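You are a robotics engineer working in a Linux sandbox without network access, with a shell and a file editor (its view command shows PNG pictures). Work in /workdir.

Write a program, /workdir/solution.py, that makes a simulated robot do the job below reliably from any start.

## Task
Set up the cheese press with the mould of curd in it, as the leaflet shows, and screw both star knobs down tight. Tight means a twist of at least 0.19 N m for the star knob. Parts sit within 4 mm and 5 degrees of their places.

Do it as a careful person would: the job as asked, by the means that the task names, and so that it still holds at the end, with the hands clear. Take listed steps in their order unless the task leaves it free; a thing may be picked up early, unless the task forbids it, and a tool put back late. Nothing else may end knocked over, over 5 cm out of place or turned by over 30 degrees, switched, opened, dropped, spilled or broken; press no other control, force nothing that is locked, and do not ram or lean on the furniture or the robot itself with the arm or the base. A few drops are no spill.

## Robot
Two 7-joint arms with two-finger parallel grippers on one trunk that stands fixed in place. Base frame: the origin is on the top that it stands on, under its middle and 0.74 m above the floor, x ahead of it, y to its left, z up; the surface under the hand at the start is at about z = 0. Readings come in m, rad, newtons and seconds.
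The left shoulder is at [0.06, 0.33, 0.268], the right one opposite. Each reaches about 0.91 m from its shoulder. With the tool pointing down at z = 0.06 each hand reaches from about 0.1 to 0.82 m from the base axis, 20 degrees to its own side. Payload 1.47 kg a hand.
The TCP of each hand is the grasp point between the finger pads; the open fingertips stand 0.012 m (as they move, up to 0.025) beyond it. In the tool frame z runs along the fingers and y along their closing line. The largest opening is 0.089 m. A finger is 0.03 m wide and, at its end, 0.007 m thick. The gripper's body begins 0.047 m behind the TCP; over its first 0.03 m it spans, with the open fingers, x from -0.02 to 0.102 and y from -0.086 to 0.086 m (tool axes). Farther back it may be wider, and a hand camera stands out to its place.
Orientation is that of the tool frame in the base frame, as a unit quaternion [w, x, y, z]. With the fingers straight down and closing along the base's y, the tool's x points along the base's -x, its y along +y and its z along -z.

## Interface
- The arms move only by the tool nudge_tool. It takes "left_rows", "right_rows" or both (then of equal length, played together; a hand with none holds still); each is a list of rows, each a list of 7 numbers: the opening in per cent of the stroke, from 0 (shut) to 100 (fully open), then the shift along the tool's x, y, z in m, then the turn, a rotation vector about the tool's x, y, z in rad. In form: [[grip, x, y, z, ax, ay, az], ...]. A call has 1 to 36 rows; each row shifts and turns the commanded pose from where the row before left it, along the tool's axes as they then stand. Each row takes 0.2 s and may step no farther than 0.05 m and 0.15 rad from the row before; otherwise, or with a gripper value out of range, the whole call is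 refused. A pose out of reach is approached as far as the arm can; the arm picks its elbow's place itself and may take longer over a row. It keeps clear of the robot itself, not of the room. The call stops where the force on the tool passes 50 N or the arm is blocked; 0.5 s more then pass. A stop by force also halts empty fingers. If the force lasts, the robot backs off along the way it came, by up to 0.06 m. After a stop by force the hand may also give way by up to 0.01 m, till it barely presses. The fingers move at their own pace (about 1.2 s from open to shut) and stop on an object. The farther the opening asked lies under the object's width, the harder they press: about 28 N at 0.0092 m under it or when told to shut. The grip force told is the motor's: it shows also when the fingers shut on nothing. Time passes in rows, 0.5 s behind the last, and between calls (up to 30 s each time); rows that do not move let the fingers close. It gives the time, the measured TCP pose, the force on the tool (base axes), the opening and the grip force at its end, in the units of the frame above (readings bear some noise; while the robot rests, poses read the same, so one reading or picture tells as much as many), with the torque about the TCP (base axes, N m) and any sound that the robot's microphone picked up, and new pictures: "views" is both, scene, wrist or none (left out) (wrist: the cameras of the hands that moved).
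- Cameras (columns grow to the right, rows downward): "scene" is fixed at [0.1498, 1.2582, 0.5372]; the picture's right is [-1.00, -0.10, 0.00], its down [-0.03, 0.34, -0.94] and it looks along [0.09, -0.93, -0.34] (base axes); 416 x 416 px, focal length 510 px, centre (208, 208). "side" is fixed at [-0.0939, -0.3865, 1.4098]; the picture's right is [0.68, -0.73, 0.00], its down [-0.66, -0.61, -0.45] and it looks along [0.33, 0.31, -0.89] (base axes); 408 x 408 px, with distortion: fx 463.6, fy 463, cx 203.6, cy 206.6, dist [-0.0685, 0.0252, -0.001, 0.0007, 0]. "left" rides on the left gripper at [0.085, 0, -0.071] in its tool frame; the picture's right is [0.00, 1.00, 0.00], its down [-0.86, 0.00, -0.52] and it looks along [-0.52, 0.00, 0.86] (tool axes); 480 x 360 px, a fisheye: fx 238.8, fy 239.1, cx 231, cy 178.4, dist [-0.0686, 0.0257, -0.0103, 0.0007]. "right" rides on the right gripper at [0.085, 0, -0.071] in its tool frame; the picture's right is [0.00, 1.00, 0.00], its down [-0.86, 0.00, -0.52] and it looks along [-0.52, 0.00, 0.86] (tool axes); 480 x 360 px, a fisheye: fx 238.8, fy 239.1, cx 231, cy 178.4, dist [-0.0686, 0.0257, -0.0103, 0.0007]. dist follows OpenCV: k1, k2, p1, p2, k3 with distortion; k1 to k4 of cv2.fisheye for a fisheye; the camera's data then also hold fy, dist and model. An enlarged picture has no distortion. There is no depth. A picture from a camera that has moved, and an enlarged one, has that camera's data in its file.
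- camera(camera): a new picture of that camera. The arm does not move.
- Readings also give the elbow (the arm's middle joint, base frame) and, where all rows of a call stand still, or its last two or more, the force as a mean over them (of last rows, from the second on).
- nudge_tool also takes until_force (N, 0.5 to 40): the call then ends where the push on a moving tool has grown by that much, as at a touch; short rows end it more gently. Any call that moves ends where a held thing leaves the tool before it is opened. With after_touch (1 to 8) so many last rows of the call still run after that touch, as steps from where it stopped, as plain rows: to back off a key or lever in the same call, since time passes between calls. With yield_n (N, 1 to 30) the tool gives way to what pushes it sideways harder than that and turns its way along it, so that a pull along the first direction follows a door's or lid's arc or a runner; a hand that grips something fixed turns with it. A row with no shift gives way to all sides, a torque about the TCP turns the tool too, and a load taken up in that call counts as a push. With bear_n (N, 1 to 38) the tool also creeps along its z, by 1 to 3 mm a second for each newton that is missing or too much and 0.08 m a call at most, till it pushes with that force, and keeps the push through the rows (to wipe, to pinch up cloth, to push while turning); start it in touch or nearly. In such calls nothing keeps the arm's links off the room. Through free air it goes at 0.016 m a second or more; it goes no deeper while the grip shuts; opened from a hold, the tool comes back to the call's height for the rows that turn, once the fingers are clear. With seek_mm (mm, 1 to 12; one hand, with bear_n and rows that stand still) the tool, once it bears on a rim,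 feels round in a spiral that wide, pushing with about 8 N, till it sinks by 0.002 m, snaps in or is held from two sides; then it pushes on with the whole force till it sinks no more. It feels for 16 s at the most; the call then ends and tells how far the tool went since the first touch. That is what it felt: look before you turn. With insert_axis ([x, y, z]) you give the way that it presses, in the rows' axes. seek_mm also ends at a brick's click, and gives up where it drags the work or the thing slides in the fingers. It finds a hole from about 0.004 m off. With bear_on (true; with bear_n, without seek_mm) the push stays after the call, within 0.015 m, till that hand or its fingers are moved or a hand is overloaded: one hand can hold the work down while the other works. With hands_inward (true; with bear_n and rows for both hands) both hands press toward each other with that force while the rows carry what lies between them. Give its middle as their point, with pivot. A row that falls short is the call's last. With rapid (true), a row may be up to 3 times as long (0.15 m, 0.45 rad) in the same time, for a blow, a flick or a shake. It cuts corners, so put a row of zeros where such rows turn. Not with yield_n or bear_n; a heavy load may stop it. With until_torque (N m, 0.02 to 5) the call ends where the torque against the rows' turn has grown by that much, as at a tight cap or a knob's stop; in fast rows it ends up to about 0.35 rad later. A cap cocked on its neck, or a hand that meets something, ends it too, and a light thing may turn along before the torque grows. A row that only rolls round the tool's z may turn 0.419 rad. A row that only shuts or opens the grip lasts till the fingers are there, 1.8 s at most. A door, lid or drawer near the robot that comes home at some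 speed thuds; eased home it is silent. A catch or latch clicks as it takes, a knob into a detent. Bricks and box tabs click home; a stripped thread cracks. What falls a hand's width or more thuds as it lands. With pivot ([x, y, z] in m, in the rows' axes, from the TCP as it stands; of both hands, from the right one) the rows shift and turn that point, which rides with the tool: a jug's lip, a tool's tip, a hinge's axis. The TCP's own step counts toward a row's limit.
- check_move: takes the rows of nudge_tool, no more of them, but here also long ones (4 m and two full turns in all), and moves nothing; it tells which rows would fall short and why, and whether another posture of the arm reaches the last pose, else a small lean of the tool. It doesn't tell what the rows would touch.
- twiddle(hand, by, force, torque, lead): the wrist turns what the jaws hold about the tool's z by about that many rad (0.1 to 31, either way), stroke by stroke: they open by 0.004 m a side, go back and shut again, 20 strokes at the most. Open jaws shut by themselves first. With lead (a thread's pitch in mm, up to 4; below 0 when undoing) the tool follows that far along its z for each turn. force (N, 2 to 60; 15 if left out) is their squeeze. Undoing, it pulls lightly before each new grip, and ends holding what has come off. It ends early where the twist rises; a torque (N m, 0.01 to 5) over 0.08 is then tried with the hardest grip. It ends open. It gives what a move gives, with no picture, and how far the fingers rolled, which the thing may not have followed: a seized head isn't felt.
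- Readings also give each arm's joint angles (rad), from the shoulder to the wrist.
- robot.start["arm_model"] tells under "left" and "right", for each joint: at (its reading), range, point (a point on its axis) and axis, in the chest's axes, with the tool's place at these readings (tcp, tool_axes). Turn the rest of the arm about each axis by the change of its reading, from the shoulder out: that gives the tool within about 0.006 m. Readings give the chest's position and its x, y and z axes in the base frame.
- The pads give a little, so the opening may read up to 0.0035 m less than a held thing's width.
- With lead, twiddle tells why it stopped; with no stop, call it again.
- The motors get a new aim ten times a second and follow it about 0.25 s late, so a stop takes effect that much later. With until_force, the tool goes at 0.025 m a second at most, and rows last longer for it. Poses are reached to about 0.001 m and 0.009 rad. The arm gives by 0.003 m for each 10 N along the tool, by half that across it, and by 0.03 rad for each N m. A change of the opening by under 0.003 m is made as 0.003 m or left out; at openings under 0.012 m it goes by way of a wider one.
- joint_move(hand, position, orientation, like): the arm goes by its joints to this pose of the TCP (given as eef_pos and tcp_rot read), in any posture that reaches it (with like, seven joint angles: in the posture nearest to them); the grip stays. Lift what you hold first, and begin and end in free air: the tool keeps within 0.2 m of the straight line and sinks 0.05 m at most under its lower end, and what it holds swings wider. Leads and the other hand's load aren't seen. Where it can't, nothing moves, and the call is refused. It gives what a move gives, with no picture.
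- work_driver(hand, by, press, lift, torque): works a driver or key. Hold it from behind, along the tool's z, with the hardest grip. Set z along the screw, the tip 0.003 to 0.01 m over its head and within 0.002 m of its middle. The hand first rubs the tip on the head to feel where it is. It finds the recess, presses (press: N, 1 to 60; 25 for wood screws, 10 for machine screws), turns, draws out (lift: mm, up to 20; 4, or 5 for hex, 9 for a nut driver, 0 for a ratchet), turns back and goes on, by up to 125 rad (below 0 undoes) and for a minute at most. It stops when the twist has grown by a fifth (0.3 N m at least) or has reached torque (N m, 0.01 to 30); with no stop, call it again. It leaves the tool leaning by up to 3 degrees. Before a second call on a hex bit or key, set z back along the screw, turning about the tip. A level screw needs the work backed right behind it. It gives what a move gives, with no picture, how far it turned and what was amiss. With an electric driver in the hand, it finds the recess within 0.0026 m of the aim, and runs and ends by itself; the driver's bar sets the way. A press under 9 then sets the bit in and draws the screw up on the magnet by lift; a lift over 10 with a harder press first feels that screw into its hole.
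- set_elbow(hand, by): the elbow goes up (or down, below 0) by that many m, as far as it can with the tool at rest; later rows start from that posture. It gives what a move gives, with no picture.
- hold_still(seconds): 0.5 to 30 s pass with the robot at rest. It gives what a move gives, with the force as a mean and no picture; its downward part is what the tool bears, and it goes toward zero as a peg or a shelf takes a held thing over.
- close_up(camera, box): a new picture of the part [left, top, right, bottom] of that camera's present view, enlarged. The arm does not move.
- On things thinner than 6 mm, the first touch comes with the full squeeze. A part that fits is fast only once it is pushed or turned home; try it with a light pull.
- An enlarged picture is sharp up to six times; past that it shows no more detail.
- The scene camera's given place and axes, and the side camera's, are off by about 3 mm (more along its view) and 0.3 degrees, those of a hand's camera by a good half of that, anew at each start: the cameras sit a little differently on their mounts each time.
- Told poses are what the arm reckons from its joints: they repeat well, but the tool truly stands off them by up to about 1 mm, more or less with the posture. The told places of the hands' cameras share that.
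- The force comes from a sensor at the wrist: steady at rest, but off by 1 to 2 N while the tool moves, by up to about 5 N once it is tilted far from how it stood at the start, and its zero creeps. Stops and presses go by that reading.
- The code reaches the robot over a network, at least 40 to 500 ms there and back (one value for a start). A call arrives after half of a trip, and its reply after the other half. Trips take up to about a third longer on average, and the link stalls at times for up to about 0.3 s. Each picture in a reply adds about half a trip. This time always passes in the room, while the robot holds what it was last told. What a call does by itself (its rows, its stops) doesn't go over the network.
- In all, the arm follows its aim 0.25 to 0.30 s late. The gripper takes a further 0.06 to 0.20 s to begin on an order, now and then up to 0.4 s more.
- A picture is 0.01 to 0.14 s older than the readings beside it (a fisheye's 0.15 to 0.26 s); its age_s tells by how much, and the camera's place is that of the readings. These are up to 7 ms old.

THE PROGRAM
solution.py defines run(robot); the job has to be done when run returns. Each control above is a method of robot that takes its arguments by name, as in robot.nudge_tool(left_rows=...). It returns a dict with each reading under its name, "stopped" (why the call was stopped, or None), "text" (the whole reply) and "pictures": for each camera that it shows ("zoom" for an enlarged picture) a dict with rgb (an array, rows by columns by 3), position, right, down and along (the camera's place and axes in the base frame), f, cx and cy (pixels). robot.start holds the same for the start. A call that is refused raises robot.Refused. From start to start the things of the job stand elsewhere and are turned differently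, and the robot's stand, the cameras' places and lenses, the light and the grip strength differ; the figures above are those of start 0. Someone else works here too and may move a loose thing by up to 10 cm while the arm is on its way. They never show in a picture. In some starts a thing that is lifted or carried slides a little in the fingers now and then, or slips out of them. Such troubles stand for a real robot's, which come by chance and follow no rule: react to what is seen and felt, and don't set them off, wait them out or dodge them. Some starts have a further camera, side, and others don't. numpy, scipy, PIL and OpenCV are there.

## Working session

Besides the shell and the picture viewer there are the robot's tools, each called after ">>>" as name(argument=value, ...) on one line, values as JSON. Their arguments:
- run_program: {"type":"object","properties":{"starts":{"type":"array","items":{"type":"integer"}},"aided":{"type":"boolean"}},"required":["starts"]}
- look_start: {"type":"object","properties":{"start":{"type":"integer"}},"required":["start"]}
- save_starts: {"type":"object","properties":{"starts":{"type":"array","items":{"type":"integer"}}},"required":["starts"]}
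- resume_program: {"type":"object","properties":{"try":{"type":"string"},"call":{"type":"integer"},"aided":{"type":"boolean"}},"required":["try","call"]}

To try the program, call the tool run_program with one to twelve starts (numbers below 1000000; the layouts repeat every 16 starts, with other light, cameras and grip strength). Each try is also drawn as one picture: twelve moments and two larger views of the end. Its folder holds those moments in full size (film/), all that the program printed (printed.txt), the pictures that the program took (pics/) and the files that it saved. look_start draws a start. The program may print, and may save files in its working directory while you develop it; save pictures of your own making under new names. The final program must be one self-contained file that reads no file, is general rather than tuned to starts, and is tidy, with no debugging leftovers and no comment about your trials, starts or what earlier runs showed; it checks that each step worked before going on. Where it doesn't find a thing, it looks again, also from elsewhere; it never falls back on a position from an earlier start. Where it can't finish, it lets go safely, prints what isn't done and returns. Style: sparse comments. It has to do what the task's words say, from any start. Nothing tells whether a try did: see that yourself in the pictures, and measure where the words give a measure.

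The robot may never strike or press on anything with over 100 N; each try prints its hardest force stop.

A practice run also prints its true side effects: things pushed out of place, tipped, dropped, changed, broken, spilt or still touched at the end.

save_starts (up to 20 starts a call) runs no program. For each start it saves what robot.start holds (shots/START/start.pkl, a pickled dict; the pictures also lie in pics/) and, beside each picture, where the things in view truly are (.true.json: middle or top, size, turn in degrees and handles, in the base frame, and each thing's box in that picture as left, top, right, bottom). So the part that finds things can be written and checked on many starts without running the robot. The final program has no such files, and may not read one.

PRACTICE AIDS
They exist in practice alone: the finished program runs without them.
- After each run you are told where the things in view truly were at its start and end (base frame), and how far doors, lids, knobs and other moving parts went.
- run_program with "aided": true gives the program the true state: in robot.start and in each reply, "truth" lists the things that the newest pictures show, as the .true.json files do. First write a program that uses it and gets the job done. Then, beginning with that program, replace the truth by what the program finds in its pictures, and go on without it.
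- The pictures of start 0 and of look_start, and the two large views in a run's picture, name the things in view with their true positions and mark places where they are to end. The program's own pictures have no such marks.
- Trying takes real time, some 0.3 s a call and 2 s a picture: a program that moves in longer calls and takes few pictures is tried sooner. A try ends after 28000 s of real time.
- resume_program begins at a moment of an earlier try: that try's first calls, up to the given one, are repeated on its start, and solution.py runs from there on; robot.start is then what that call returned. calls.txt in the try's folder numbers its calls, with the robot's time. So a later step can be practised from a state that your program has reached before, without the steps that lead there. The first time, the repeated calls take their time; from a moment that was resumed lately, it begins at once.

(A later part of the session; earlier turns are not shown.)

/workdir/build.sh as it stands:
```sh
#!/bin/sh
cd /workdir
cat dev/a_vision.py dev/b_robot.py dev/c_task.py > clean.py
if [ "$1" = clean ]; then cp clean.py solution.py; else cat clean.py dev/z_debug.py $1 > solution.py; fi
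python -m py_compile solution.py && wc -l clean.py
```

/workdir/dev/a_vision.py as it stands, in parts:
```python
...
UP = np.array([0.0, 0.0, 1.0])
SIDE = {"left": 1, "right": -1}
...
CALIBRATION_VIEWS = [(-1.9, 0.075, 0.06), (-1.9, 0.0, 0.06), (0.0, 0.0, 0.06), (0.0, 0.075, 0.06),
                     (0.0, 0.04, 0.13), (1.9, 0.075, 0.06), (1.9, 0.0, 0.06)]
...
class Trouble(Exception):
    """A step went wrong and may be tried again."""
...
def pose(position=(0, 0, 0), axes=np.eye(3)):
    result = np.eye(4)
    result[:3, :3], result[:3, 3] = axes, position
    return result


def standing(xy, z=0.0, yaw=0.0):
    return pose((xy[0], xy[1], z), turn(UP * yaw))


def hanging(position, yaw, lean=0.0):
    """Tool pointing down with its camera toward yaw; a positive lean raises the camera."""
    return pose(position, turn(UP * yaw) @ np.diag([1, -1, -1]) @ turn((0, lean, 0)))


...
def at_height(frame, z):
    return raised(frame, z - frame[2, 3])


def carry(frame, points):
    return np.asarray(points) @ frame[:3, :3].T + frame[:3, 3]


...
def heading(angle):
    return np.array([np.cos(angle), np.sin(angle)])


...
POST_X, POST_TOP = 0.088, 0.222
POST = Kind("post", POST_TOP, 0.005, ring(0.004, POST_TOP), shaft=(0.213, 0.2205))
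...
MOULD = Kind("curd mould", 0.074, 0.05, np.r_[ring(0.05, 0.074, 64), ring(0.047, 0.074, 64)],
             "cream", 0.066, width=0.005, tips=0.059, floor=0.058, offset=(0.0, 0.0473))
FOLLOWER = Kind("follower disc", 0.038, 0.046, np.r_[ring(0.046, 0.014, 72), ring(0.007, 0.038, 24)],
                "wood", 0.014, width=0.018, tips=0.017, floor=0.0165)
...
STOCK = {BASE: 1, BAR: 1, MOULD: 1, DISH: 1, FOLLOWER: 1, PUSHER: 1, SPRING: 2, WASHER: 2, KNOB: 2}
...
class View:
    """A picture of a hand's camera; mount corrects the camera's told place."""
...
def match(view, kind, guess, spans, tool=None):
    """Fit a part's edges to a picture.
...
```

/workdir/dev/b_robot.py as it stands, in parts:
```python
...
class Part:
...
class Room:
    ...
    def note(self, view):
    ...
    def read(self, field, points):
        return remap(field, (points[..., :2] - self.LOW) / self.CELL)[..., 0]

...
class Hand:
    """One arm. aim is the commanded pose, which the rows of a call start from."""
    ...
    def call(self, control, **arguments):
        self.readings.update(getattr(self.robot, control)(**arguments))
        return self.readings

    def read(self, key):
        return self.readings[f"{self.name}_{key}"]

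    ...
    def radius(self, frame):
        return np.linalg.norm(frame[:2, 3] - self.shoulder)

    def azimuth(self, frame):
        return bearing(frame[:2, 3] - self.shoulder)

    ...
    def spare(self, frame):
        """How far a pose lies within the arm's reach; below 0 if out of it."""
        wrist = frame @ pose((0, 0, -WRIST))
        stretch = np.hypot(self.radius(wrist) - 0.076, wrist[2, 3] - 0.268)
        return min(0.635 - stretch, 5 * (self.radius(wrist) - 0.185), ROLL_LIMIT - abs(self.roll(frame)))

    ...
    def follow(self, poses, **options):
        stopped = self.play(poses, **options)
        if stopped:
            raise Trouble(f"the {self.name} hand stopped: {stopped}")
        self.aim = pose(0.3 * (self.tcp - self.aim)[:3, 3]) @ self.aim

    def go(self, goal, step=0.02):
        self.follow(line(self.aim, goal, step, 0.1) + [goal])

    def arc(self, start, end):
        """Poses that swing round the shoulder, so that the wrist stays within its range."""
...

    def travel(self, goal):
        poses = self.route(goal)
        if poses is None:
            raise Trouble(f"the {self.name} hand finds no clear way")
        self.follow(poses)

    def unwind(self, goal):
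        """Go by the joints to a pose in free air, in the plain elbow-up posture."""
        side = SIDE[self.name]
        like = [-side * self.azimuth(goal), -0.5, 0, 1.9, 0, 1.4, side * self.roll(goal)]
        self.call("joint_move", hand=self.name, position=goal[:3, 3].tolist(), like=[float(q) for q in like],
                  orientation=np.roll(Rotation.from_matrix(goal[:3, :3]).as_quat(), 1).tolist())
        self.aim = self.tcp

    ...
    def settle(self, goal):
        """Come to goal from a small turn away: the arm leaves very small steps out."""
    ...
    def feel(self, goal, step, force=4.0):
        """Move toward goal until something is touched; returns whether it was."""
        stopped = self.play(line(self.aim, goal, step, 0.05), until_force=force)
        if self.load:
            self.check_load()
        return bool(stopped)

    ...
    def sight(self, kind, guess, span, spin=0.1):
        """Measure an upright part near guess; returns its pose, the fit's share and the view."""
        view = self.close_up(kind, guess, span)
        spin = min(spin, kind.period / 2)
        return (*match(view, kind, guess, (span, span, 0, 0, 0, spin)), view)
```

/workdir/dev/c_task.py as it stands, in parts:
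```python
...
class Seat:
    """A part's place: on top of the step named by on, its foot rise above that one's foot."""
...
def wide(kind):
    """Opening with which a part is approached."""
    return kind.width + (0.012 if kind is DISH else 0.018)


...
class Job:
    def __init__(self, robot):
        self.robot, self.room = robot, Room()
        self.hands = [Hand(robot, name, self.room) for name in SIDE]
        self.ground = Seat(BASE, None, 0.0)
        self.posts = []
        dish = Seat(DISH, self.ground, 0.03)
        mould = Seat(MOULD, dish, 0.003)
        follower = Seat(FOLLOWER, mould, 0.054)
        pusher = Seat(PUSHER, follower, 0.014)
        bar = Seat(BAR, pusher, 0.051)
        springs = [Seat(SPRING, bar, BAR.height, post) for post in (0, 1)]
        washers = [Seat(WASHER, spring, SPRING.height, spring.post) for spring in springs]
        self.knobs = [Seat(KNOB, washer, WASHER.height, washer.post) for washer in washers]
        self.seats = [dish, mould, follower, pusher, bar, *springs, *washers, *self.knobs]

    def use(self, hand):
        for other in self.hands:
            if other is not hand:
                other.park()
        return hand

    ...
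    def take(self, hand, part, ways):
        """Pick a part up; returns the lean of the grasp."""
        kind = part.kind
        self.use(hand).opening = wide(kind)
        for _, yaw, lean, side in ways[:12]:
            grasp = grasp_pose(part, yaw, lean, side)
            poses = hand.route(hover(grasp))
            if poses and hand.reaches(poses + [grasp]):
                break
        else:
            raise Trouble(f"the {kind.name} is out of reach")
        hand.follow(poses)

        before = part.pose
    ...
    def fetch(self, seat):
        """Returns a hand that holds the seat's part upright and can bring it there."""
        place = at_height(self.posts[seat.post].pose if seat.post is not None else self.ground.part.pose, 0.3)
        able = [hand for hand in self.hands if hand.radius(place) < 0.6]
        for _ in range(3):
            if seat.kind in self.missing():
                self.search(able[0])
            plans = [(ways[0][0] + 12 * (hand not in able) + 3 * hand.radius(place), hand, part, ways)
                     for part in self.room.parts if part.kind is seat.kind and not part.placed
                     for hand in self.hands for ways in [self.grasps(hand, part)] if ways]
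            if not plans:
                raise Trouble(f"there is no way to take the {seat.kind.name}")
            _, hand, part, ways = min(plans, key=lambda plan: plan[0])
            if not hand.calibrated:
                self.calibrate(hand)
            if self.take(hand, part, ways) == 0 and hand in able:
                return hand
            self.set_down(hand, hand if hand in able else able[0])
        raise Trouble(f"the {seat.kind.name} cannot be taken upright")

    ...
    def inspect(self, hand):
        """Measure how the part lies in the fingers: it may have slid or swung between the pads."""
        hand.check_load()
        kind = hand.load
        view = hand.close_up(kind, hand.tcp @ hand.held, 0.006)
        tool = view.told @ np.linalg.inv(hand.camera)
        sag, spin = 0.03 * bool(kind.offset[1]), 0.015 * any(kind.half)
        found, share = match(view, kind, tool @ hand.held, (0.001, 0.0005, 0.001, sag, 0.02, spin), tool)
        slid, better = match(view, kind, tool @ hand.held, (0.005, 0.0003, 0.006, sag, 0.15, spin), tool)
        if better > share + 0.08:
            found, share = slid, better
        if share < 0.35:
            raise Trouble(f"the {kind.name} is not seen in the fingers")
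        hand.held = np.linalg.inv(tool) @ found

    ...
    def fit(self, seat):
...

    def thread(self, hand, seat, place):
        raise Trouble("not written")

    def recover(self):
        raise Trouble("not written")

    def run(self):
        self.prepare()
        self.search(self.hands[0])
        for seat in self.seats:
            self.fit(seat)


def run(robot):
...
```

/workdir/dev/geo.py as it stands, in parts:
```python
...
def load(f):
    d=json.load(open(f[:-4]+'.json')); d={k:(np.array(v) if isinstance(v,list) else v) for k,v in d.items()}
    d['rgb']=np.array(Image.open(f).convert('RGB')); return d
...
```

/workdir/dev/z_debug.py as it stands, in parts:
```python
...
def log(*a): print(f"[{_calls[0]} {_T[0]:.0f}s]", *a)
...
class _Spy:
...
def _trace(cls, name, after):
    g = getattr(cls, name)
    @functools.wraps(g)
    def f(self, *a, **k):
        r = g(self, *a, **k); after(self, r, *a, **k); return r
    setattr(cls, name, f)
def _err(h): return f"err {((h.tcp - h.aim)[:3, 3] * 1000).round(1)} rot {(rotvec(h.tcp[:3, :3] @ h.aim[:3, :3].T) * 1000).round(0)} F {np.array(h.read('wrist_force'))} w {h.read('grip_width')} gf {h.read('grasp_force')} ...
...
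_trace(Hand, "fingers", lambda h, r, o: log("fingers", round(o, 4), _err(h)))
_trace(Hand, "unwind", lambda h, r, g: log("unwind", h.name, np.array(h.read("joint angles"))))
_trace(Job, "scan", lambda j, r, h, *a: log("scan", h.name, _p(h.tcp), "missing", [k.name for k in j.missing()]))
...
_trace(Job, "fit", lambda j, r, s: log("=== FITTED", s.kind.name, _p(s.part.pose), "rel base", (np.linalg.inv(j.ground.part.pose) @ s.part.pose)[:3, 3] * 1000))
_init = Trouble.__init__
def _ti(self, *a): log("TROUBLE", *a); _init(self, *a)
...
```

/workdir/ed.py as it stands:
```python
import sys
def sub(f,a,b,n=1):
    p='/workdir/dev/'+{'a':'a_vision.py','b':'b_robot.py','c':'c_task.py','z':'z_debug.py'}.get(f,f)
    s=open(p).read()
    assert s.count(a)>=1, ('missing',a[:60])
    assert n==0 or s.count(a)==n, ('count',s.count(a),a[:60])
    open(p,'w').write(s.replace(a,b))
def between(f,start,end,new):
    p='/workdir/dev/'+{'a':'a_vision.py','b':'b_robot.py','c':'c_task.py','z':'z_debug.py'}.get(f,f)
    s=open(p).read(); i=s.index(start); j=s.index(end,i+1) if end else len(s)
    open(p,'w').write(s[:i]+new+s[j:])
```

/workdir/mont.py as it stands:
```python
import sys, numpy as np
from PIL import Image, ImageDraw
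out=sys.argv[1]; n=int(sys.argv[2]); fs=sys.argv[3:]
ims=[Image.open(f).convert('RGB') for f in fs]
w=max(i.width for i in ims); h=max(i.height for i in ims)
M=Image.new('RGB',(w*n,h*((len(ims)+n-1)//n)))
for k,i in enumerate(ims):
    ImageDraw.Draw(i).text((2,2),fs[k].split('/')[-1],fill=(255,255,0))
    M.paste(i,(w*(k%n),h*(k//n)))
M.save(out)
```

```bash
cd /workdir; sed -n '/mount left/,$p' runs/012_start0/log.txt | grep -v '^ ' | cut -c1-190
```

```text
[82 110s] mount left [0.3745 0.5156 1.2893] [-0.3496  0.9065 -2.3119]
[86 116s] match 24 whey dish 0.88 [409.17 296.41   0.   -29.92   0.  ] d [-1.09  1.48  0.  ]
[87 118s] settle err [-0.2 -0.1  0.2] rot [-0. -1. -0.] F [ 0.1 -0.3  0. ] w 0.0168 gf 0.2
[88 120s] feel False foot [378.1  246.5   34.5  -31.69   0.  ] err [ 0.2  0.7 -1.1] rot [ 0.  0. -0.] F [-0.4 -0.3 -0.1] w 0.0168 gf 0.1
[89 122s] fingers 0 err [0.3 0.7 0.1] rot [-1. -4. -0.] F [-0.4 -0.2  0. ] w 0.0044 gf 26.8
[91 126s] TOOK left whey dish lean 0 cost 0.0 held [  0.0043 -59.5     35.7644] q [-0.077 -0.321  0.346  2.69   0.154  0.763 -0.412]
[94 130s] match 25 press base 0.94 [381.28  21.33   0.    87.45   0.  ] d [-0.01  1.95  0.  ]
[95 130s] match 26 whey dish 0.73 [445.59 104.45 248.24 -92.12   0.91] d [-1.24  0.49  0.96]
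[95 130s] match 27 whey dish 0.75 [446.09 104.97 247.45 -92.11   0.26] d [-1.78  0.01  1.75]
[95 130s] held [ -1.2367 -59.0119  36.7249] axis [ 0.0045 -0.0128 -0.9999] err [ 0.4  0.1 -0.6] rot [1. 1. 7.] F [-0.1 -0.2 -1.6] w 0.0044 gf 26.9
[98 138s] settle err [-0.2 -0.   0.2] rot [ 0. -0.  2.] F [-0.2 -0.3 -1.4] w 0.0044 gf 25.9
[99 140s] feel False foot [381.23  21.69  30.28 -92.26   0.36] err [-0.2 -0.   1. ] rot [ 5. -4.  4.] F [-0.5 -0.5  1. ] w 0.0044 gf 26.5
[100 142s] feel True foot [381.13  21.89  29.88 -92.26   0.5 ] err [-0.3  0.1  1. ] rot [ 7. -4.  4.] F [-0.2 -0.3  0.8] w 0.0044 gf 26.4
[101 143s] fingers 0.013 err [-0.2  0.2  1. ] rot [-2.  3.  4.] F [-0.1 -0.1  0.2] w 0.0128 gf 0.1
[103 146s] match 28 whey dish 0.85 [381.87  23.    29.88 -92.48   0.  ] d [0.58 1.66 0.  ]
[103 146s] === FITTED whey dish [381.87  23.    29.88 -92.48   0.  ] rel base [ 1.6883 -0.5096 29.8823]
[107 151s] match 29 curd mould 0.86 [ 452.16 -181.61    0.      0.      0.  ] d [1.21 0.27 0.  ]
[108 153s] settle err [-0.  -0.1  0.1] rot [ 3. -0. -0.] F [ 0.  -0.2  0.2] w 0.0228 gf 0.0
[109 155s] feel False foot [ 411.6  -205.1    82.7   -59.9     0.26] err [ 0.4  0.2 -0.9] rot [ 4. -0.  2.] F [ 0.1 -0.3  0.2] w 0.0228 gf 0.2
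[110 157s] fingers 0 err [ 0.4 -0.  -0.9] rot [ 2. -1.  3.] F [ 0.  -1.1  0. ] w 0.0048 gf 26.6
[112 161s] TOOK left curd mould lean 0 cost 0.0 held [ -0.0234 -47.3     82.7813] q [ 0.62   0.731  0.543  1.333 -0.377  1.183  0.147]
[115 165s] match 30 whey dish 0.98 [381.53  22.51  29.88 -92.48   0.  ] d [-0.33 -0.48  0.  ]
[116 165s] match 31 curd mould 0.70 [431.83 108.35 247.73 -32.46   1.44] d [-1.32  1.64  1.55]
[116 165s] match 32 curd mould 0.70 [432.94 109.33 246.91 -32.46   1.26] d [-2.35  0.57  2.37]
[116 165s] held [ -1.3433 -45.6591  84.3281] axis [ 0.0035 -0.0172 -0.9998] err [-0.  -0.1 -0.2] rot [6. 6. 5.] F [-0.3 -0.3 -4.1] w 0.0048 gf 27.1
[118 171s] settle err [ 0.  -0.   0.2] rot [-0.  3.  1.] F [-0.1 -0.1 -4.4] w 0.0048 gf 26.6
[119 173s] feel False foot [380.93  22.5   49.06 -32.75   0.25] err [-0.2  0.   0.4] rot [-0.  4. -1.] F [-0.1 -0.1 -4.2] w 0.0048 gf 27.0
[120 175s] feel False foot [380.64  22.33  39.16 -32.59   0.25] err [-0.5 -0.3  0.5] rot [-0.  4.  2.] F [-0.2 -0.1 -4. ] w 0.0048 gf 26.7
[121 177s] feel True foot [380.91  22.42  34.83 -32.75   0.16] err [-0.7 -0.3 -0.1] rot [ 2. -1. -1.] F [-0.1 -0.2 -2.2] w 0.0048 gf 27.0
[122 178s] fingers 0.013 err [-0.7 -0.3 -0.1] rot [ 2. -1. -1.] F [-0.1 -0.1  0.1] w 0.0128 gf 0.1
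[124 181s] match 33 curd mould 0.95 [381.07  22.19  34.83 -32.7    0.  ] d [-0.46 -0.33  0.  ]
[124 181s] === FITTED curd mould [381.07  22.19  34.83 -32.7    0.  ] rel base [ 0.8449  0.2441 34.8254]
[128 186s] match 34 follower disc 0.97 [222.   221.24   0.     0.     0.  ] d [-1.1   3.75  0.  ]
[129 190s] settle err [-0.1 -0.1  0. ] rot [ 2. -1. -1.] F [-0.3 -0.2  0.1] w 0.036 gf 0.1
[130 192s] feel False foot [221.2  221.2   42.   -29.91   0.  ] err [-0.8 -0.   0. ] rot [-0.  0.  2.] F [-0.3  0.  -0.1] w 0.036 gf 0.1
[131 194s] fingers 0.006 err [-0.5  0.1  0.1] rot [-0.  0.  2.] F [-0.1 -0.2 -0.1] w 0.0177 gf 27.4
[133 198s] TOOK left follower disc lean 0 cost 0.0 held [ 0.4632 -0.     42.1   ] q [ 1.459 -1.428 -0.927  3.005 -0.915  1.51   0.829]
[136 202s] match 35 curd mould 1.00 [381.06  22.26  34.83 -32.7    0.  ] d [-0.02  0.08  0.  ]
[137 202s] match 36 follower disc 0.83 [324.83  85.32 249.69 -17.45   0.35] d [0.44 1.02 0.67]
[137 202s] match 37 follower disc 0.42 [326.76  84.66 251.89 -17.44   1.65] d [ 2.23  0.06 -1.53]
[137 202s] held [ 0.9034  1.0194 42.7661] axis [-0.0028  0.     -1.    ] err [0.2 0.1 0.2] rot [-4. -0.  3.] F [-0.3  0.  -0.6] w 0.0177 gf 27.5
[140 208s] settle err [-0.1 -0.1  0.1] rot [-0.  1.  0.] F [-0.3 -0.1 -0.8] w 0.0177 gf 27.7
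[141 211s] feel False foot [381.    21.71 103.83 -17.63   0.1 ] err [ 0.  -0.5  0. ] rot [-0.  2.  0.] F [-0.4 -0.3 -0.7] w 0.0177 gf 27.5
[142 212s] feel False foot [381.37  21.54  94.84 -17.63   0.2 ] err [ 0.4 -0.6  0. ] rot [-2.  3.  0.] F [-0.3 -0.2 -0.7] w 0.0177 gf 27.9
[143 215s] feel False foot [381.05  21.84  84.83 -17.74   0.17] err [-0.1 -0.5  2. ] rot [ 2. -2. -2.] F [-0.3  0.1  2.4] w 0.0177 gf 27.8
[144 217s] fingers 0.026 err [-0.1 -0.4  0.2] rot [ 2. -2. -2.] F [-0.2  0.   0. ] w 0.0264 gf 0.0
[146 220s] match 38 follower disc 0.72 [381.13  23.97  84.83 -17.64   0.  ] d [0.08 1.7  0.  ]
[146 220s] === FITTED follower disc [381.13  23.97  84.83 -17.64   0.  ] rel base [ 2.6257  0.2633 84.8283]
[149 230s] unwind left [-0.869 -0.963 -0.229  2.423 -0.19   1.67  -1.29 ]
[152 238s] match 39 post 0.71 [376.92 -67.83   0.    87.51   0.  ] d [-0.55  0.69  0.  ]
[155 240s] match 40 post 0.91 [377.23 -68.54   0.    87.51   0.  ] d [ 0.32 -0.71  0.  ]
[158 245s] match 41 post 1.00 [378.75 -66.87   0.    87.51   0.  ] d [1.51 1.68 0.  ]
[161 248s] match 42 post 0.94 [377.74 -67.59   0.    87.51   0.  ] d [-1.01 -0.73  0.  ]
[164 251s] match 43 post 0.91 [378.15 -67.45   0.    87.51   0.  ] d [0.41 0.15 0.  ]
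[167 256s] match 44 post 0.94 [377.39 -66.82   0.    87.51   0.  ] d [-0.76  0.63  0.  ]
[170 258s] match 45 post 1.00 [376.6  -65.93   0.    87.51   0.  ] d [-0.79  0.89  0.  ]
[170 258s] mount right [-0.3322  0.9106 -1.5546] [-0.754  -1.7341  0.419 ]
[174 265s] match 46 pusher block 1.00 [ 555.18 -248.47    0.      0.      0.  ] d [-1.15  0.07  0.  ]
[178 271s] settle err [-0.2 -0.1 -0.1] rot [ 0. -1.  1.] F [-0.1 -0.3  0.2] w 0.068 gf 0.1
[179 274s] feel False foot [ 555.   -248.4    46.6    15.06    0.11] err [-0.2  0.1 -0. ] rot [ 0. -2.  1.] F [-0.2 -0.2  0.4] w 0.068 gf 0.1
[180 276s] fingers 0.038 err [-0.1 -0.   0.2] rot [ 0. -2.  1.] F [ 0.  -0.7  0.9] w 0.0488 gf 28.3
[182 280s] TOOK right pusher block lean 0 cost 0.0 held [-0.0098 -0.     46.8001] q [-0.202  0.255  0.384  2.07  -0.127  0.836 -0.009]
[184 283s] STOP nudge_tool stopped in row 11 (right hand): the held thing left the tool; the commanded pose is now the measured one
[184 283s] TEXT t: 283.3 | left_eef_pos: [0.1158, 0.5324, 0.3394] | left_tcp_rot: [0.0, 0.991, -0.134, -0.001] | left_wrist_force: [-0.3, -0.3, -0.2] | left_torque: [0.04, -0.04, -0.01] | le
[184 283s] TROUBLE the right hand stopped: stopped in row 11 (right hand): the held thing left the tool; the commanded pose is now the measured one
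Traceback (most recent call last):
<run_path>.Trouble: the right hand stopped: stopped in row 11 (right hand): the held thing left the tool; the commanded pose is now the measured one
[184 283s] end
```

View /workdir/runs/012_start0/film.png

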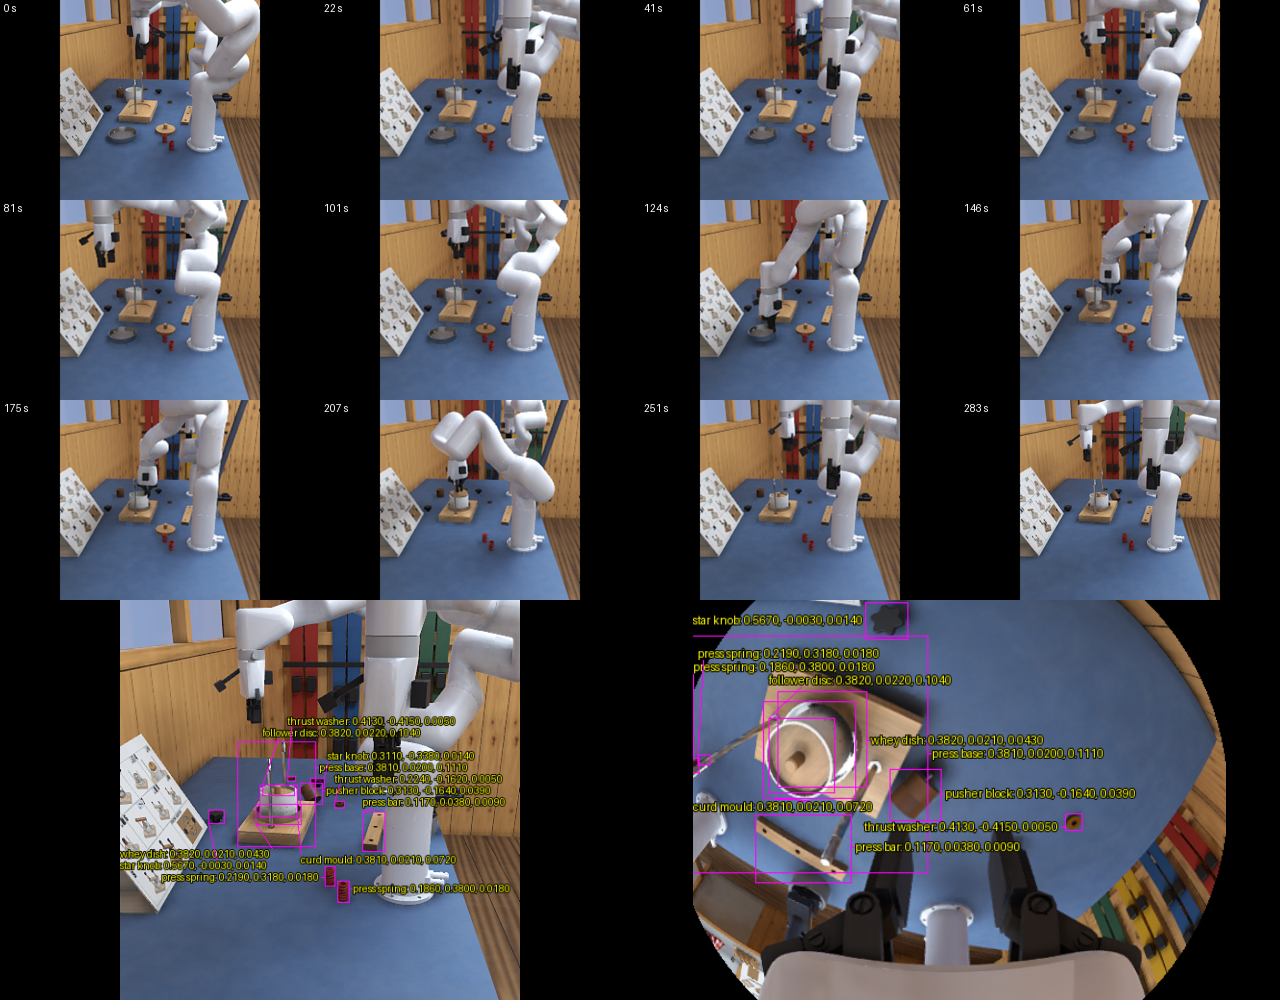

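```bash
cd /workdir && grep -B8 'mount left' runs/012_start0/log.txt | cut -c1-150; grep TEXT runs/012_start0/log.txt; tail -3 runs/012_start0/calls.txt; ls runs/012_start0/film; python mont.py m.png 4 runs/012_start0/ov_0{17,18,19,20,21,22,23,26,31,36,37,38}.jpg
```

```text
[61 81s] scan left [457.9  290.1  340.1   -5.62   0.26] missing []
[64 88s] match 17 post 0.94 [384.76 108.06   0.    87.51   0.  ] d [-0.35  0.76  0.  ]
[67 91s] match 18 post 0.97 [385.25 108.23   0.    87.51   0.  ] d [0.48 0.17 0.  ]
[70 96s] match 19 post 1.00 [386.19 109.25   0.    87.51   0.  ] d [0.94 1.02 0.  ]
[73 99s] match 20 post 0.88 [386.43 108.81   0.    87.51   0.  ] d [ 0.25 -0.45  0.  ]
[76 101s] match 21 post 0.97 [386.48 108.86   0.    87.51   0.  ] d [0.04 0.06 0.  ]
[79 107s] match 22 post 0.90 [385.48 110.25   0.    87.51   0.  ] d [-1.    1.39  0.  ]
[82 110s] match 23 post 0.97 [385.15 109.87   0.    87.51   0.  ] d [-0.33 -0.38  0.  ]
[82 110s] mount left [0.3745 0.5156 1.2893] [-0.3496  0.9065 -2.3119]
[184 283s] TEXT t: 283.3 | left_eef_pos: [0.1158, 0.5324, 0.3394] | left_tcp_rot: [0.0, 0.991, -0.134, -0.001] | left_wrist_force: [-0.3, -0.3, -0.2] | left_torque: [0.04, -0.04, -0.01] | left_grip_width: 0.0296 | left_grasp_force: 0.1 | left_joint angles: [-0.867, -0.965, -0.23, 2.423, -0.192, 1.67, -1.288] | left_elbow: [-0.0858, 0.1759, 0.477] | right_eef_pos: [0.4726, -0.134, 0.2863] | right_tcp_rot: [0.001, 0.974, 0.226, 0.001] | right_wrist_force: [-0.1, -0.5, 0.1] | right_torque: [0.05, -0.01, 0.02] | right_grip_width: 0.0381 | right_grasp_force: 0.0 | right_joint angles: [-0.077, -0.086, 0.501, 1.957, 0.038, 1.258, -0.044] | right_elbow: [0.083, -0.306, 0.564] | right joints allow a turn about the tool's z of: [3.142, -2.967] | chest 
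182 280.3 s nudge_tool
183 280.5 s check_move
184 283.3 s nudge_tool
00_0s.png
01_22s.png
02_41s.png
03_61s.png
04_81s.png
05_101s.png
06_124s.png
07_146s.png
08_175s.png
09_207s.png
10_251s.png
11_283s.png
```

View /workdir/m.png

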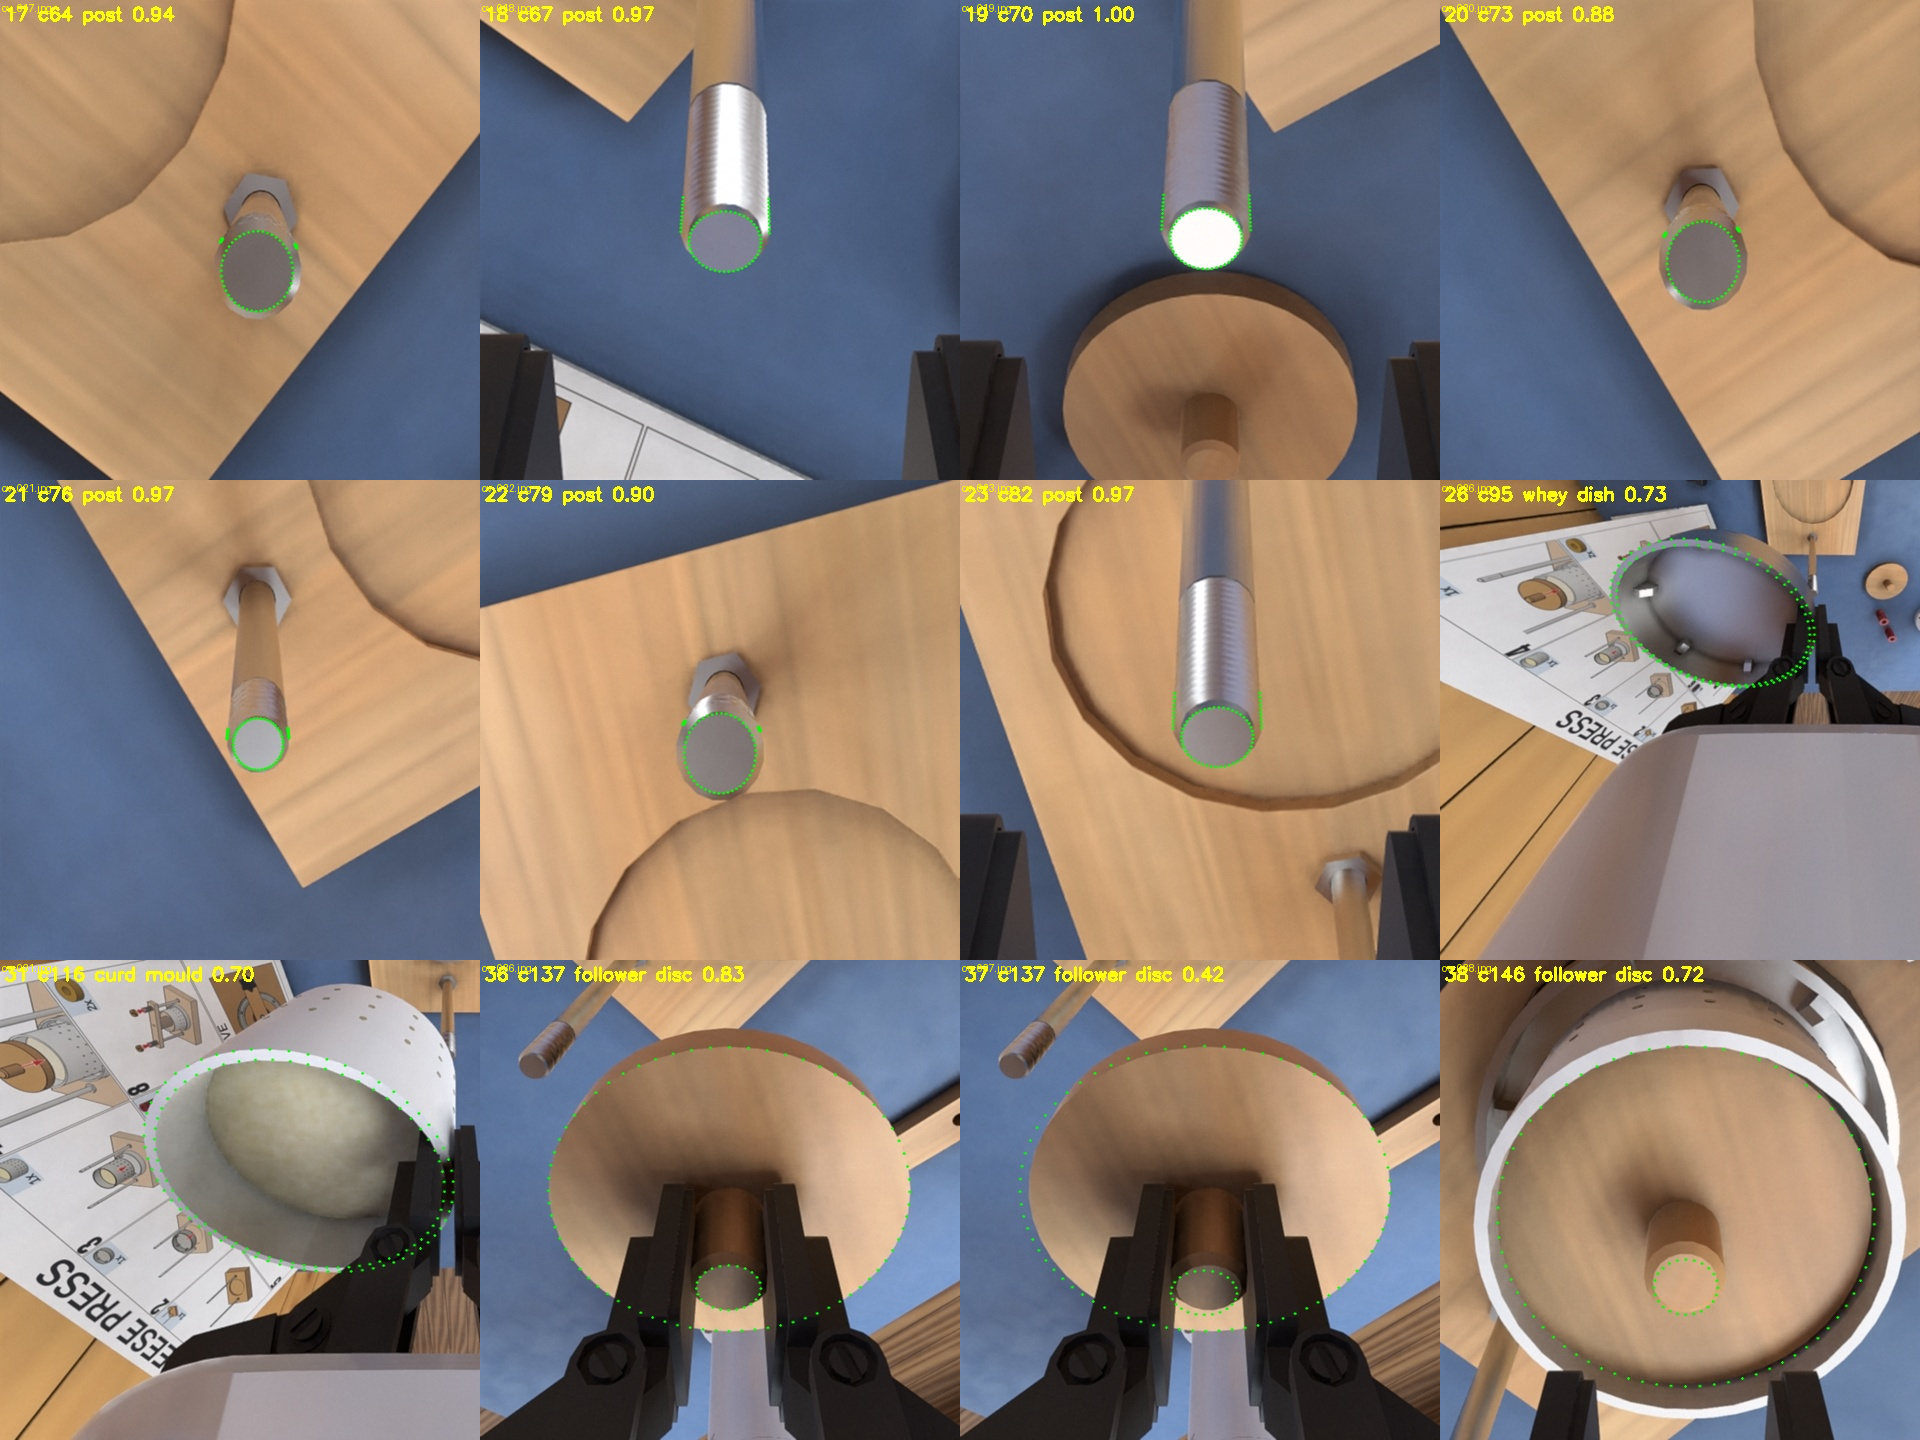

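```bash
cd /workdir && cat > dev/x1.py <<'E'
def _run(job):
    h=job.hands[0]; R=job.robot
    job.prepare=lambda:None
    for hand in job.hands: job.room.note(View(hand.lens, hand.mount))
    job.room.gaps=lambda b,ignore=():np.array([1.,1.])
    post=standing((0.3854,0.109))
    for rep in range(2):
      for roll, back, height in CALIBRATION_VIEWS+[(-1,0.04,0.06),(1,0.04,0.06),(2.6,0.04,0.06),(-2.6,0.04,0.06)][:4*rep]:
        goal = hanging(carry(post, UP * (POST_TOP + height)), h.azimuth(post) + roll) @ pose((-back, 0, 0))
        h.go(at_height(h.aim,max(h.aim[2,3],.28)))
        h.follow(h.arc(h.aim,goal)+[goal,goal]); a=h.tcp
        if rep==0:
            h.sight(POST,post,0.01); b=h.tcp
        h.call('hold_still',seconds=1.0); c=h.tcp
        if rep==0: log('moved',((b-a)[:3,3]*1000).round(2),((c-b)[:3,3]*1000).round(2))
        h.sight(POST,post,0.01); log('q',np.array(h.read('joint angles')))
Job.run=_run
E
./build.sh dev/x1.py
```

```text
1054 clean.py
```

>>> resume_program(try="runs/012_start0", call=64)

```text
start 0: the program crashed; ended at 89 s after 0 calls; force stops 0; side effects: none; picture: runs/013_start0/film.png
truly, at the start (base frame, m): press base middle [0.381, 0.02, 0.111], turned -93.0 degrees; whey dish middle [0.41, 0.295, 0.012], turned 30.0 degrees; curd mould middle [0.452, -0.183, 0.037], turned -92.0 degrees; follower disc middle [0.223, 0.22, 0.019], turned -11.0 degrees; pusher block middle [0.556, -0.249, 0.032], turned 94.0 degrees; press bar middle [0.117, 0.038, 0.009], turned -98.0 degrees; press spring middle [0.186, 0.38, 0.018], turned 56.0 degrees; thrust washer middle [0.224, -0.162, 0.005], turned -85.0 degrees; press spring middle [0.219, 0.318, 0.018], turned -154.0 degrees; thrust washer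 middle [0.413, -0.415, 0.005], turned -168.0 degrees; star knob middle [0.311, -0.338, 0.014], turned 67.0 degrees; star knob middle [0.567, -0.003, 0.014], turned -82.0 degrees; leaflet middle [0.655, 0.265, 0.133], turned -85.0 degrees
truly, at the end (base frame, m): press base middle [0.381, 0.02, 0.111], turned -93.0 degrees; whey dish middle [0.41, 0.295, 0.012], turned 30.0 degrees; curd mould middle [0.452, -0.183, 0.037], turned -92.0 degrees; follower disc middle [0.223, 0.22, 0.019], turned -11.0 degrees; pusher block middle [0.556, -0.249, 0.032], turned 94.0 degrees; press bar middle [0.117, 0.038, 0.009], turned -98.0 degrees; press spring middle [0.186, 0.38, 0.018], turned 56.0 degrees; thrust washer middle [0.224, -0.162, 0.005], turned -85.0 degrees; press spring middle [0.219, 0.318, 0.018], turned -154.0 degrees; thrust washer middle [0.413, -0.415, 0.005], turned -168.0 degrees; star knob middle [0.311, -0.338, 0.014], turned 67.0 degrees; star knob middle [0.567, -0.003, 0.014], turned -82.0 degrees; leaflet middle [0.655, 0.265, 0.133], turned -85.0 degrees
Traceback (most recent call last):
  File "solution.py", line 1110, in run
    job = Job(_Spy(robot))
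  File "solution.py", line 731, in __init__
    self.hands = [Hand(robot, name, self.room) for name in SIDE]
                  ~~~~^^^^^^^^^^^^^^^^^^^^^^^^
  File "solution.py", line 493, in __init__
    self.lens = robot.start["pictures"][name]
                ~~~~~~~~~~~~~~~~~~~~~~~^^^^^^
KeyError: 'left'
```

```bash
cd /workdir && python - <<'E'
from ed import *
sub('z','''    job = Job(_Spy(robot))
''','''    spy = _Spy(robot)
    if any(n not in robot.start.get("pictures", {}) or "arm_model" not in robot.start for n in SIDE):
        spy.start = dict(robot.hold_still(seconds=0.5)); spy.start["pictures"] = {n: robot.camera(camera=n)["pictures"][n] for n in SIDE}
    job = Job(spy)
    if _STATE: _restore(job, _STATE)
''')
sub('z','''_init = Trouble.__init__''','''_STATE = None
def _save(j):
    P = j.room.parts
    st = dict(call=_calls[0], bare=np.packbits(j.room.bare), parts=[(p.kind.name, p.pose, p.placed) for p in P], seats=[P.index(s.part) if s.part in P else None for s in [j.ground, *j.seats]],
              posts=[P.index(p) for p in j.posts], hands=[dict(mount=h.mount, calibrated=h.calibrated, aim=h.aim, opening=h.opening, held=h.held, load=h.load and h.load.name) for h in j.hands])
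    pickle.dump(st, open(f"state_{_calls[0]}.pkl", "wb"))
def _restore(j, st):
    K = {k.name: k for k in [*STOCK, POST]}; _calls[0] = st["call"] + 3
    j.room.bare = np.unpackbits(st["bare"])[:j.room.bare.size].reshape(j.room.bare.shape) > 0
    P = j.room.parts = [Part(K[n], p, pl) for n, p, pl in st["parts"]]
    for s, i in zip([j.ground, *j.seats], st["seats"]): s.part = None if i is None else P[i]
    j.posts = [P[i] for i in st["posts"]]
    for h, d in zip(j.hands, st["hands"]): h.__dict__.update(d); h.load = d["load"] and K[d["load"]]
    j.room.note(View(j.hands[0].lens, j.hands[0].mount)); j.prepare = lambda: None
for _name in ("fit", "prepare", "fetch"): _trace(Job, _name, lambda j, r, *a: _save(j))
_init = Trouble.__init__''')
sub('c','''        for seat in self.seats:
            self.fit(seat)
''','''        for seat in self.seats:
            if not seat.part:
                self.fit(seat)
''')
E
cat > mkres.py <<'E'
import sys,base64,zlib,subprocess
run,call=sys.argv[1:3]
b=base64.b64encode(zlib.compress(open(f'/workdir/runs/{run}/state_{call}.pkl','rb').read())).decode()
open('/workdir/dev/_res.py','w').write(f"import base64, zlib\n_STATE = pickle.loads(zlib.decompress(base64.b64decode('{b}')))\n"+''.join(open(f).read() for f in sys.argv[3:]))
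subprocess.run(['/workdir/build.sh','dev/_res.py'])
E
./build.sh dev/x1.py
```

```text
1055 clean.py
```

>>> resume_program(try="runs/012_start0", call=64)

```text
start 0: the program ran to its end; ended at 214 s after 83 calls; force stops 0; side effects: none; picture: runs/014_start0/film.png
truly, at the start (base frame, m): press base middle [0.381, 0.02, 0.111], turned -93.0 degrees; whey dish middle [0.41, 0.295, 0.012], turned 30.0 degrees; curd mould middle [0.452, -0.183, 0.037], turned -92.0 degrees; follower disc middle [0.223, 0.22, 0.019], turned -11.0 degrees; pusher block middle [0.556, -0.249, 0.032], turned 94.0 degrees; press bar middle [0.117, 0.038, 0.009], turned -98.0 degrees; press spring middle [0.186, 0.38, 0.018], turned 56.0 degrees; thrust washer middle [0.224, -0.162, 0.005], turned -85.0 degrees; press spring middle [0.219, 0.318, 0.018], turned -154.0 degrees; thrust washer middle [0.413, -0.415, 0.005], turned -168.0 degrees; star knob middle [0.311, -0.338, 0.014], turned 67.0 degrees; star knob middle [0.567, -0.003, 0.014], turned -82.0 degrees; leaflet middle [0.655, 0.265, 0.133], turned -85.0 degrees
truly, at the end (base frame, m): press base middle [0.381, 0.02, 0.111], turned -93.0 degrees; whey dish middle [0.41, 0.295, 0.012], turned 30.0 degrees; curd mould middle [0.452, -0.183, 0.037], turned -92.0 degrees; follower disc middle [0.223, 0.22, 0.019], turned -11.0 degrees; pusher block middle [0.556, -0.249, 0.032], turned 94.0 degrees; press bar middle [0.117, 0.038, 0.009], turned -98.0 degrees; press spring middle [0.186, 0.38, 0.018], turned 56.0 degrees; thrust washer middle [0.224, -0.162, 0.005], turned -85.0 degrees; press spring middle [0.219, 0.318, 0.018], turned -154.0 degrees; thrust washer middle [0.413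, -0.415, 0.005], turned -168.0 degrees; star knob middle [0.311, -0.338, 0.014], turned 67.0 degrees; star knob middle [0.567, -0.003, 0.014], turned -82.0 degrees; leaflet middle [0.655, 0.265, 0.133], turned -85.0 degrees
```

```bash
cd /workdir; cat runs/014_start0/log.txt | cut -c1-110
```

```text
[3 94s] match 1 post 0.85 [384.77 108.09   0.     0.     0.  ] d [-0.63 -0.91  0.  ]
[4 96s] moved [0. 0. 0.] [0. 0. 0.]
[5 96s] match 2 post 0.88 [384.78 108.09   0.     0.     0.  ] d [-0.62 -0.91  0.  ]
[5 96s] q [-0.89  -0.49   1.101  2.058  0.447  1.346 -2.442]
[8 100s] match 3 post 0.99 [385.04 108.31   0.     0.     0.  ] d [-0.36 -0.69  0.  ]
[9 102s] moved [0. 0. 0.] [0.  0.1 0. ]
[10 102s] match 4 post 0.97 [384.98 108.21   0.     0.     0.  ] d [-0.42 -0.79  0.  ]
[10 102s] q [-0.691 -0.66   1.005  2.147  0.552  1.412 -2.386]
[13 107s] match 5 post 1.00 [386.16 108.97   0.     0.     0.  ] d [ 0.76 -0.03  0.  ]
[14 109s] moved [0. 0. 0.] [ 0.  -0.1  0. ]
[15 109s] match 6 post 1.00 [386.19 109.04   0.     0.     0.  ] d [0.79 0.04 0.  ]
[15 109s] q [-1.019 -1.065  1.047  2.1    0.866  1.7   -0.761]
[18 112s] match 7 post 0.91 [386.56 108.84   0.     0.     0.  ] d [ 1.16 -0.16  0.  ]
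[19 115s] moved [0. 0. 0.] [ 0.1 -0.1  0. ]
[20 115s] match 8 post 0.90 [386.61 108.82   0.     0.     0.  ] d [ 1.21 -0.18  0.  ]
[20 115s] q [-0.843 -1.173  0.862  2.307  0.792  1.754 -0.829]
[23 118s] match 9 post 0.96 [386.4  108.84   0.     0.     0.  ] d [ 1.   -0.16  0.  ]
[24 120s] moved [0. 0. 0.] [-0.1  0.  -0.1]
[25 120s] match 10 post 0.96 [386.47 108.81   0.     0.     0.  ] d [ 1.07 -0.19  0.  ]
[25 120s] q [-0.955 -1.018  0.86   2.023  0.735  1.845 -0.764]
[28 126s] match 11 post 0.93 [385.38 110.34   0.     0.     0.  ] d [-0.02  1.34  0.  ]
[29 128s] moved [0. 0. 0.] [0.  0.1 0.1]
[30 128s] match 12 post 0.90 [385.3  110.25   0.     0.     0.  ] d [-0.1   1.25  0.  ]
[30 128s] q [-0.44  -0.403  1.037  2.066  0.358  1.307  1.768]
[33 132s] match 13 post 0.99 [384.96 109.98   0.     0.     0.  ] d [-0.44  0.98  0.  ]
[34 134s] moved [0. 0. 0.] [ 0.  -0.1  0. ]
[35 134s] match 14 post 0.99 [384.96 110.02   0.     0.     0.  ] d [-0.44  1.02  0.  ]
[35 134s] q [-0.417 -0.468  0.85   2.164  0.356  1.316  1.588]
[39 144s] match 15 post 0.91 [384.69 108.06   0.     0.     0.  ] d [-0.71 -0.94  0.  ]
[39 144s] q [ 0.106 -0.194  0.295  2.084  0.061  1.241 -2.115]
[43 149s] match 16 post 0.99 [384.91 108.05   0.     0.     0.  ] d [-0.49 -0.95  0.  ]
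[43 149s] q [ 0.115 -0.321  0.422  2.182  0.138  1.253 -2.016]
[47 156s] match 17 post 1.00 [386.56 109.02   0.     0.     0.  ] d [1.16 0.02 0.  ]
[47 156s] q [-0.178 -0.375  0.668  2.173  0.236  1.276 -0.211]
[51 161s] match 18 post 0.96 [386.66 108.69   0.     0.     0.  ] d [ 1.26 -0.31  0.  ]
[51 161s] q [-0.105 -0.663  0.545  2.377  0.328  1.365 -0.328]
[55 166s] match 19 post 0.96 [386.52 108.94   0.     0.     0.  ] d [ 1.12 -0.06  0.  ]
[55 166s] q [-0.147 -0.52   0.553  2.084  0.262  1.511 -0.269]
[59 173s] match 20 post 0.93 [385.48 110.34   0.     0.     0.  ] d [0.08 1.34 0.  ]
[59 173s] q [-0.656 -0.599  1.141  2.047  0.545  1.398  1.611]
[63 178s] match 21 post 0.99 [385.03 110.01   0.     0.     0.  ] d [-0.37  1.01  0.  ]
[63 178s] q [-0.642 -0.616  0.984  2.15   0.508  1.389  1.45 ]
[67 187s] match 22 post 0.97 [386.04 107.93   0.     0.     0.  ] d [ 0.64 -1.07  0.  ]
[67 187s] q [-0.026 -0.401  0.456  2.236  0.178  1.272 -1.246]
[71 194s] match 23 post 1.00 [386.42 109.92   0.     0.     0.  ] d [1.02 0.92 0.  ]
[71 194s] q [-0.394 -0.604  0.86   2.215  0.454  1.372  0.681]
[75 201s] match 24 post 0.90 [384.62 109.72   0.     0.     0.  ] d [-0.78  0.72  0.  ]
[75 201s] q [-0.911 -0.744  1.18   2.016  0.677  1.491  2.089]
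[80 213s] match 25 post 0.94 [384.65 108.51   0.     0.     0.  ] d [-0.75 -0.49  0.  ]
[80 213s] q [-0.066 -0.202  0.562  2.066  0.117  1.248 -2.745]
[80 213s] end
```

```bash
cd /workdir && python - <<'E'
from ed import *
sub('c','Seat(MOULD, dish, 0.003)','Seat(MOULD, dish, 0.005)')
sub('c','Seat(FOLLOWER, mould, 0.054)','Seat(FOLLOWER, mould, 0.05)')
sub('c','(0.001, 0.0005, 0.001, sag, 0.02, spin)','(0.001, 0.0015, 0.001, sag, 0.02, spin)')
sub('c','match(view, kind, tool @ hand.held, (0.005, 0.0003, 0.006, sag, 0.15, spin), tool)','match(view, kind, tool @ hand.held, (0.005, 0.001, 0.006, sag, 0.15, spin), tool)')
sub('b','5 * (self.radius(wrist) - 0.185)','1.5 * (self.radius(wrist) - 0.185)')
sub('c','3 * hand.radius(place), hand','3 * hand.radius(place) + 3 * hand.radius(part.pose), hand')
sub('b','''    def travel(self, goal):
        poses''','''    def travel(self, goal):
        self.lift_elbow()
        poses''')
sub('b','''    def unwind(self, goal):''','''    def lift_elbow(self):
        aside = (self.read("elbow")[:2] - self.shoulder) @ heading(self.azimuth(self.aim) + np.pi / 2)
        if abs(aside) > 0.13:
            self.call("set_elbow", hand=self.name, by=0.2)

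    def unwind(self, goal):''')
sub('c','''        self.use(hand).opening = wide(kind)
''','''        self.use(hand).opening = wide(kind)
        hand.lift_elbow()
''')
between('c','    def thread(','    def recover(','''    def thread(self, hand, seat, place):
        to_tool = np.linalg.inv(hand.held)
        hand.go(at_height(place @ to_tool, hand.aim[2, 3]))
        hand.settle(at_height(place, POST_TOP + 0.003) @ to_tool)
        hand.feel(at_height(place, POST_TOP - 0.01) @ to_tool, 0.001, 3.0)
        _save(self)
        raise Trouble("not written")

''')
sub('z','''_trace(Hand, "unwind",''','''_g = Hand.lift_elbow
def _le(h):
    a, c = np.array(h.read("joint angles")), _calls[0]; _g(h)
    if c != _calls[0]: log("elbow", a, np.array(h.read("joint angles")), _err(h))
Hand.lift_elbow = _le
_trace(Hand, "unwind",''')
E
./build.sh
```

```text
1067 clean.py
```

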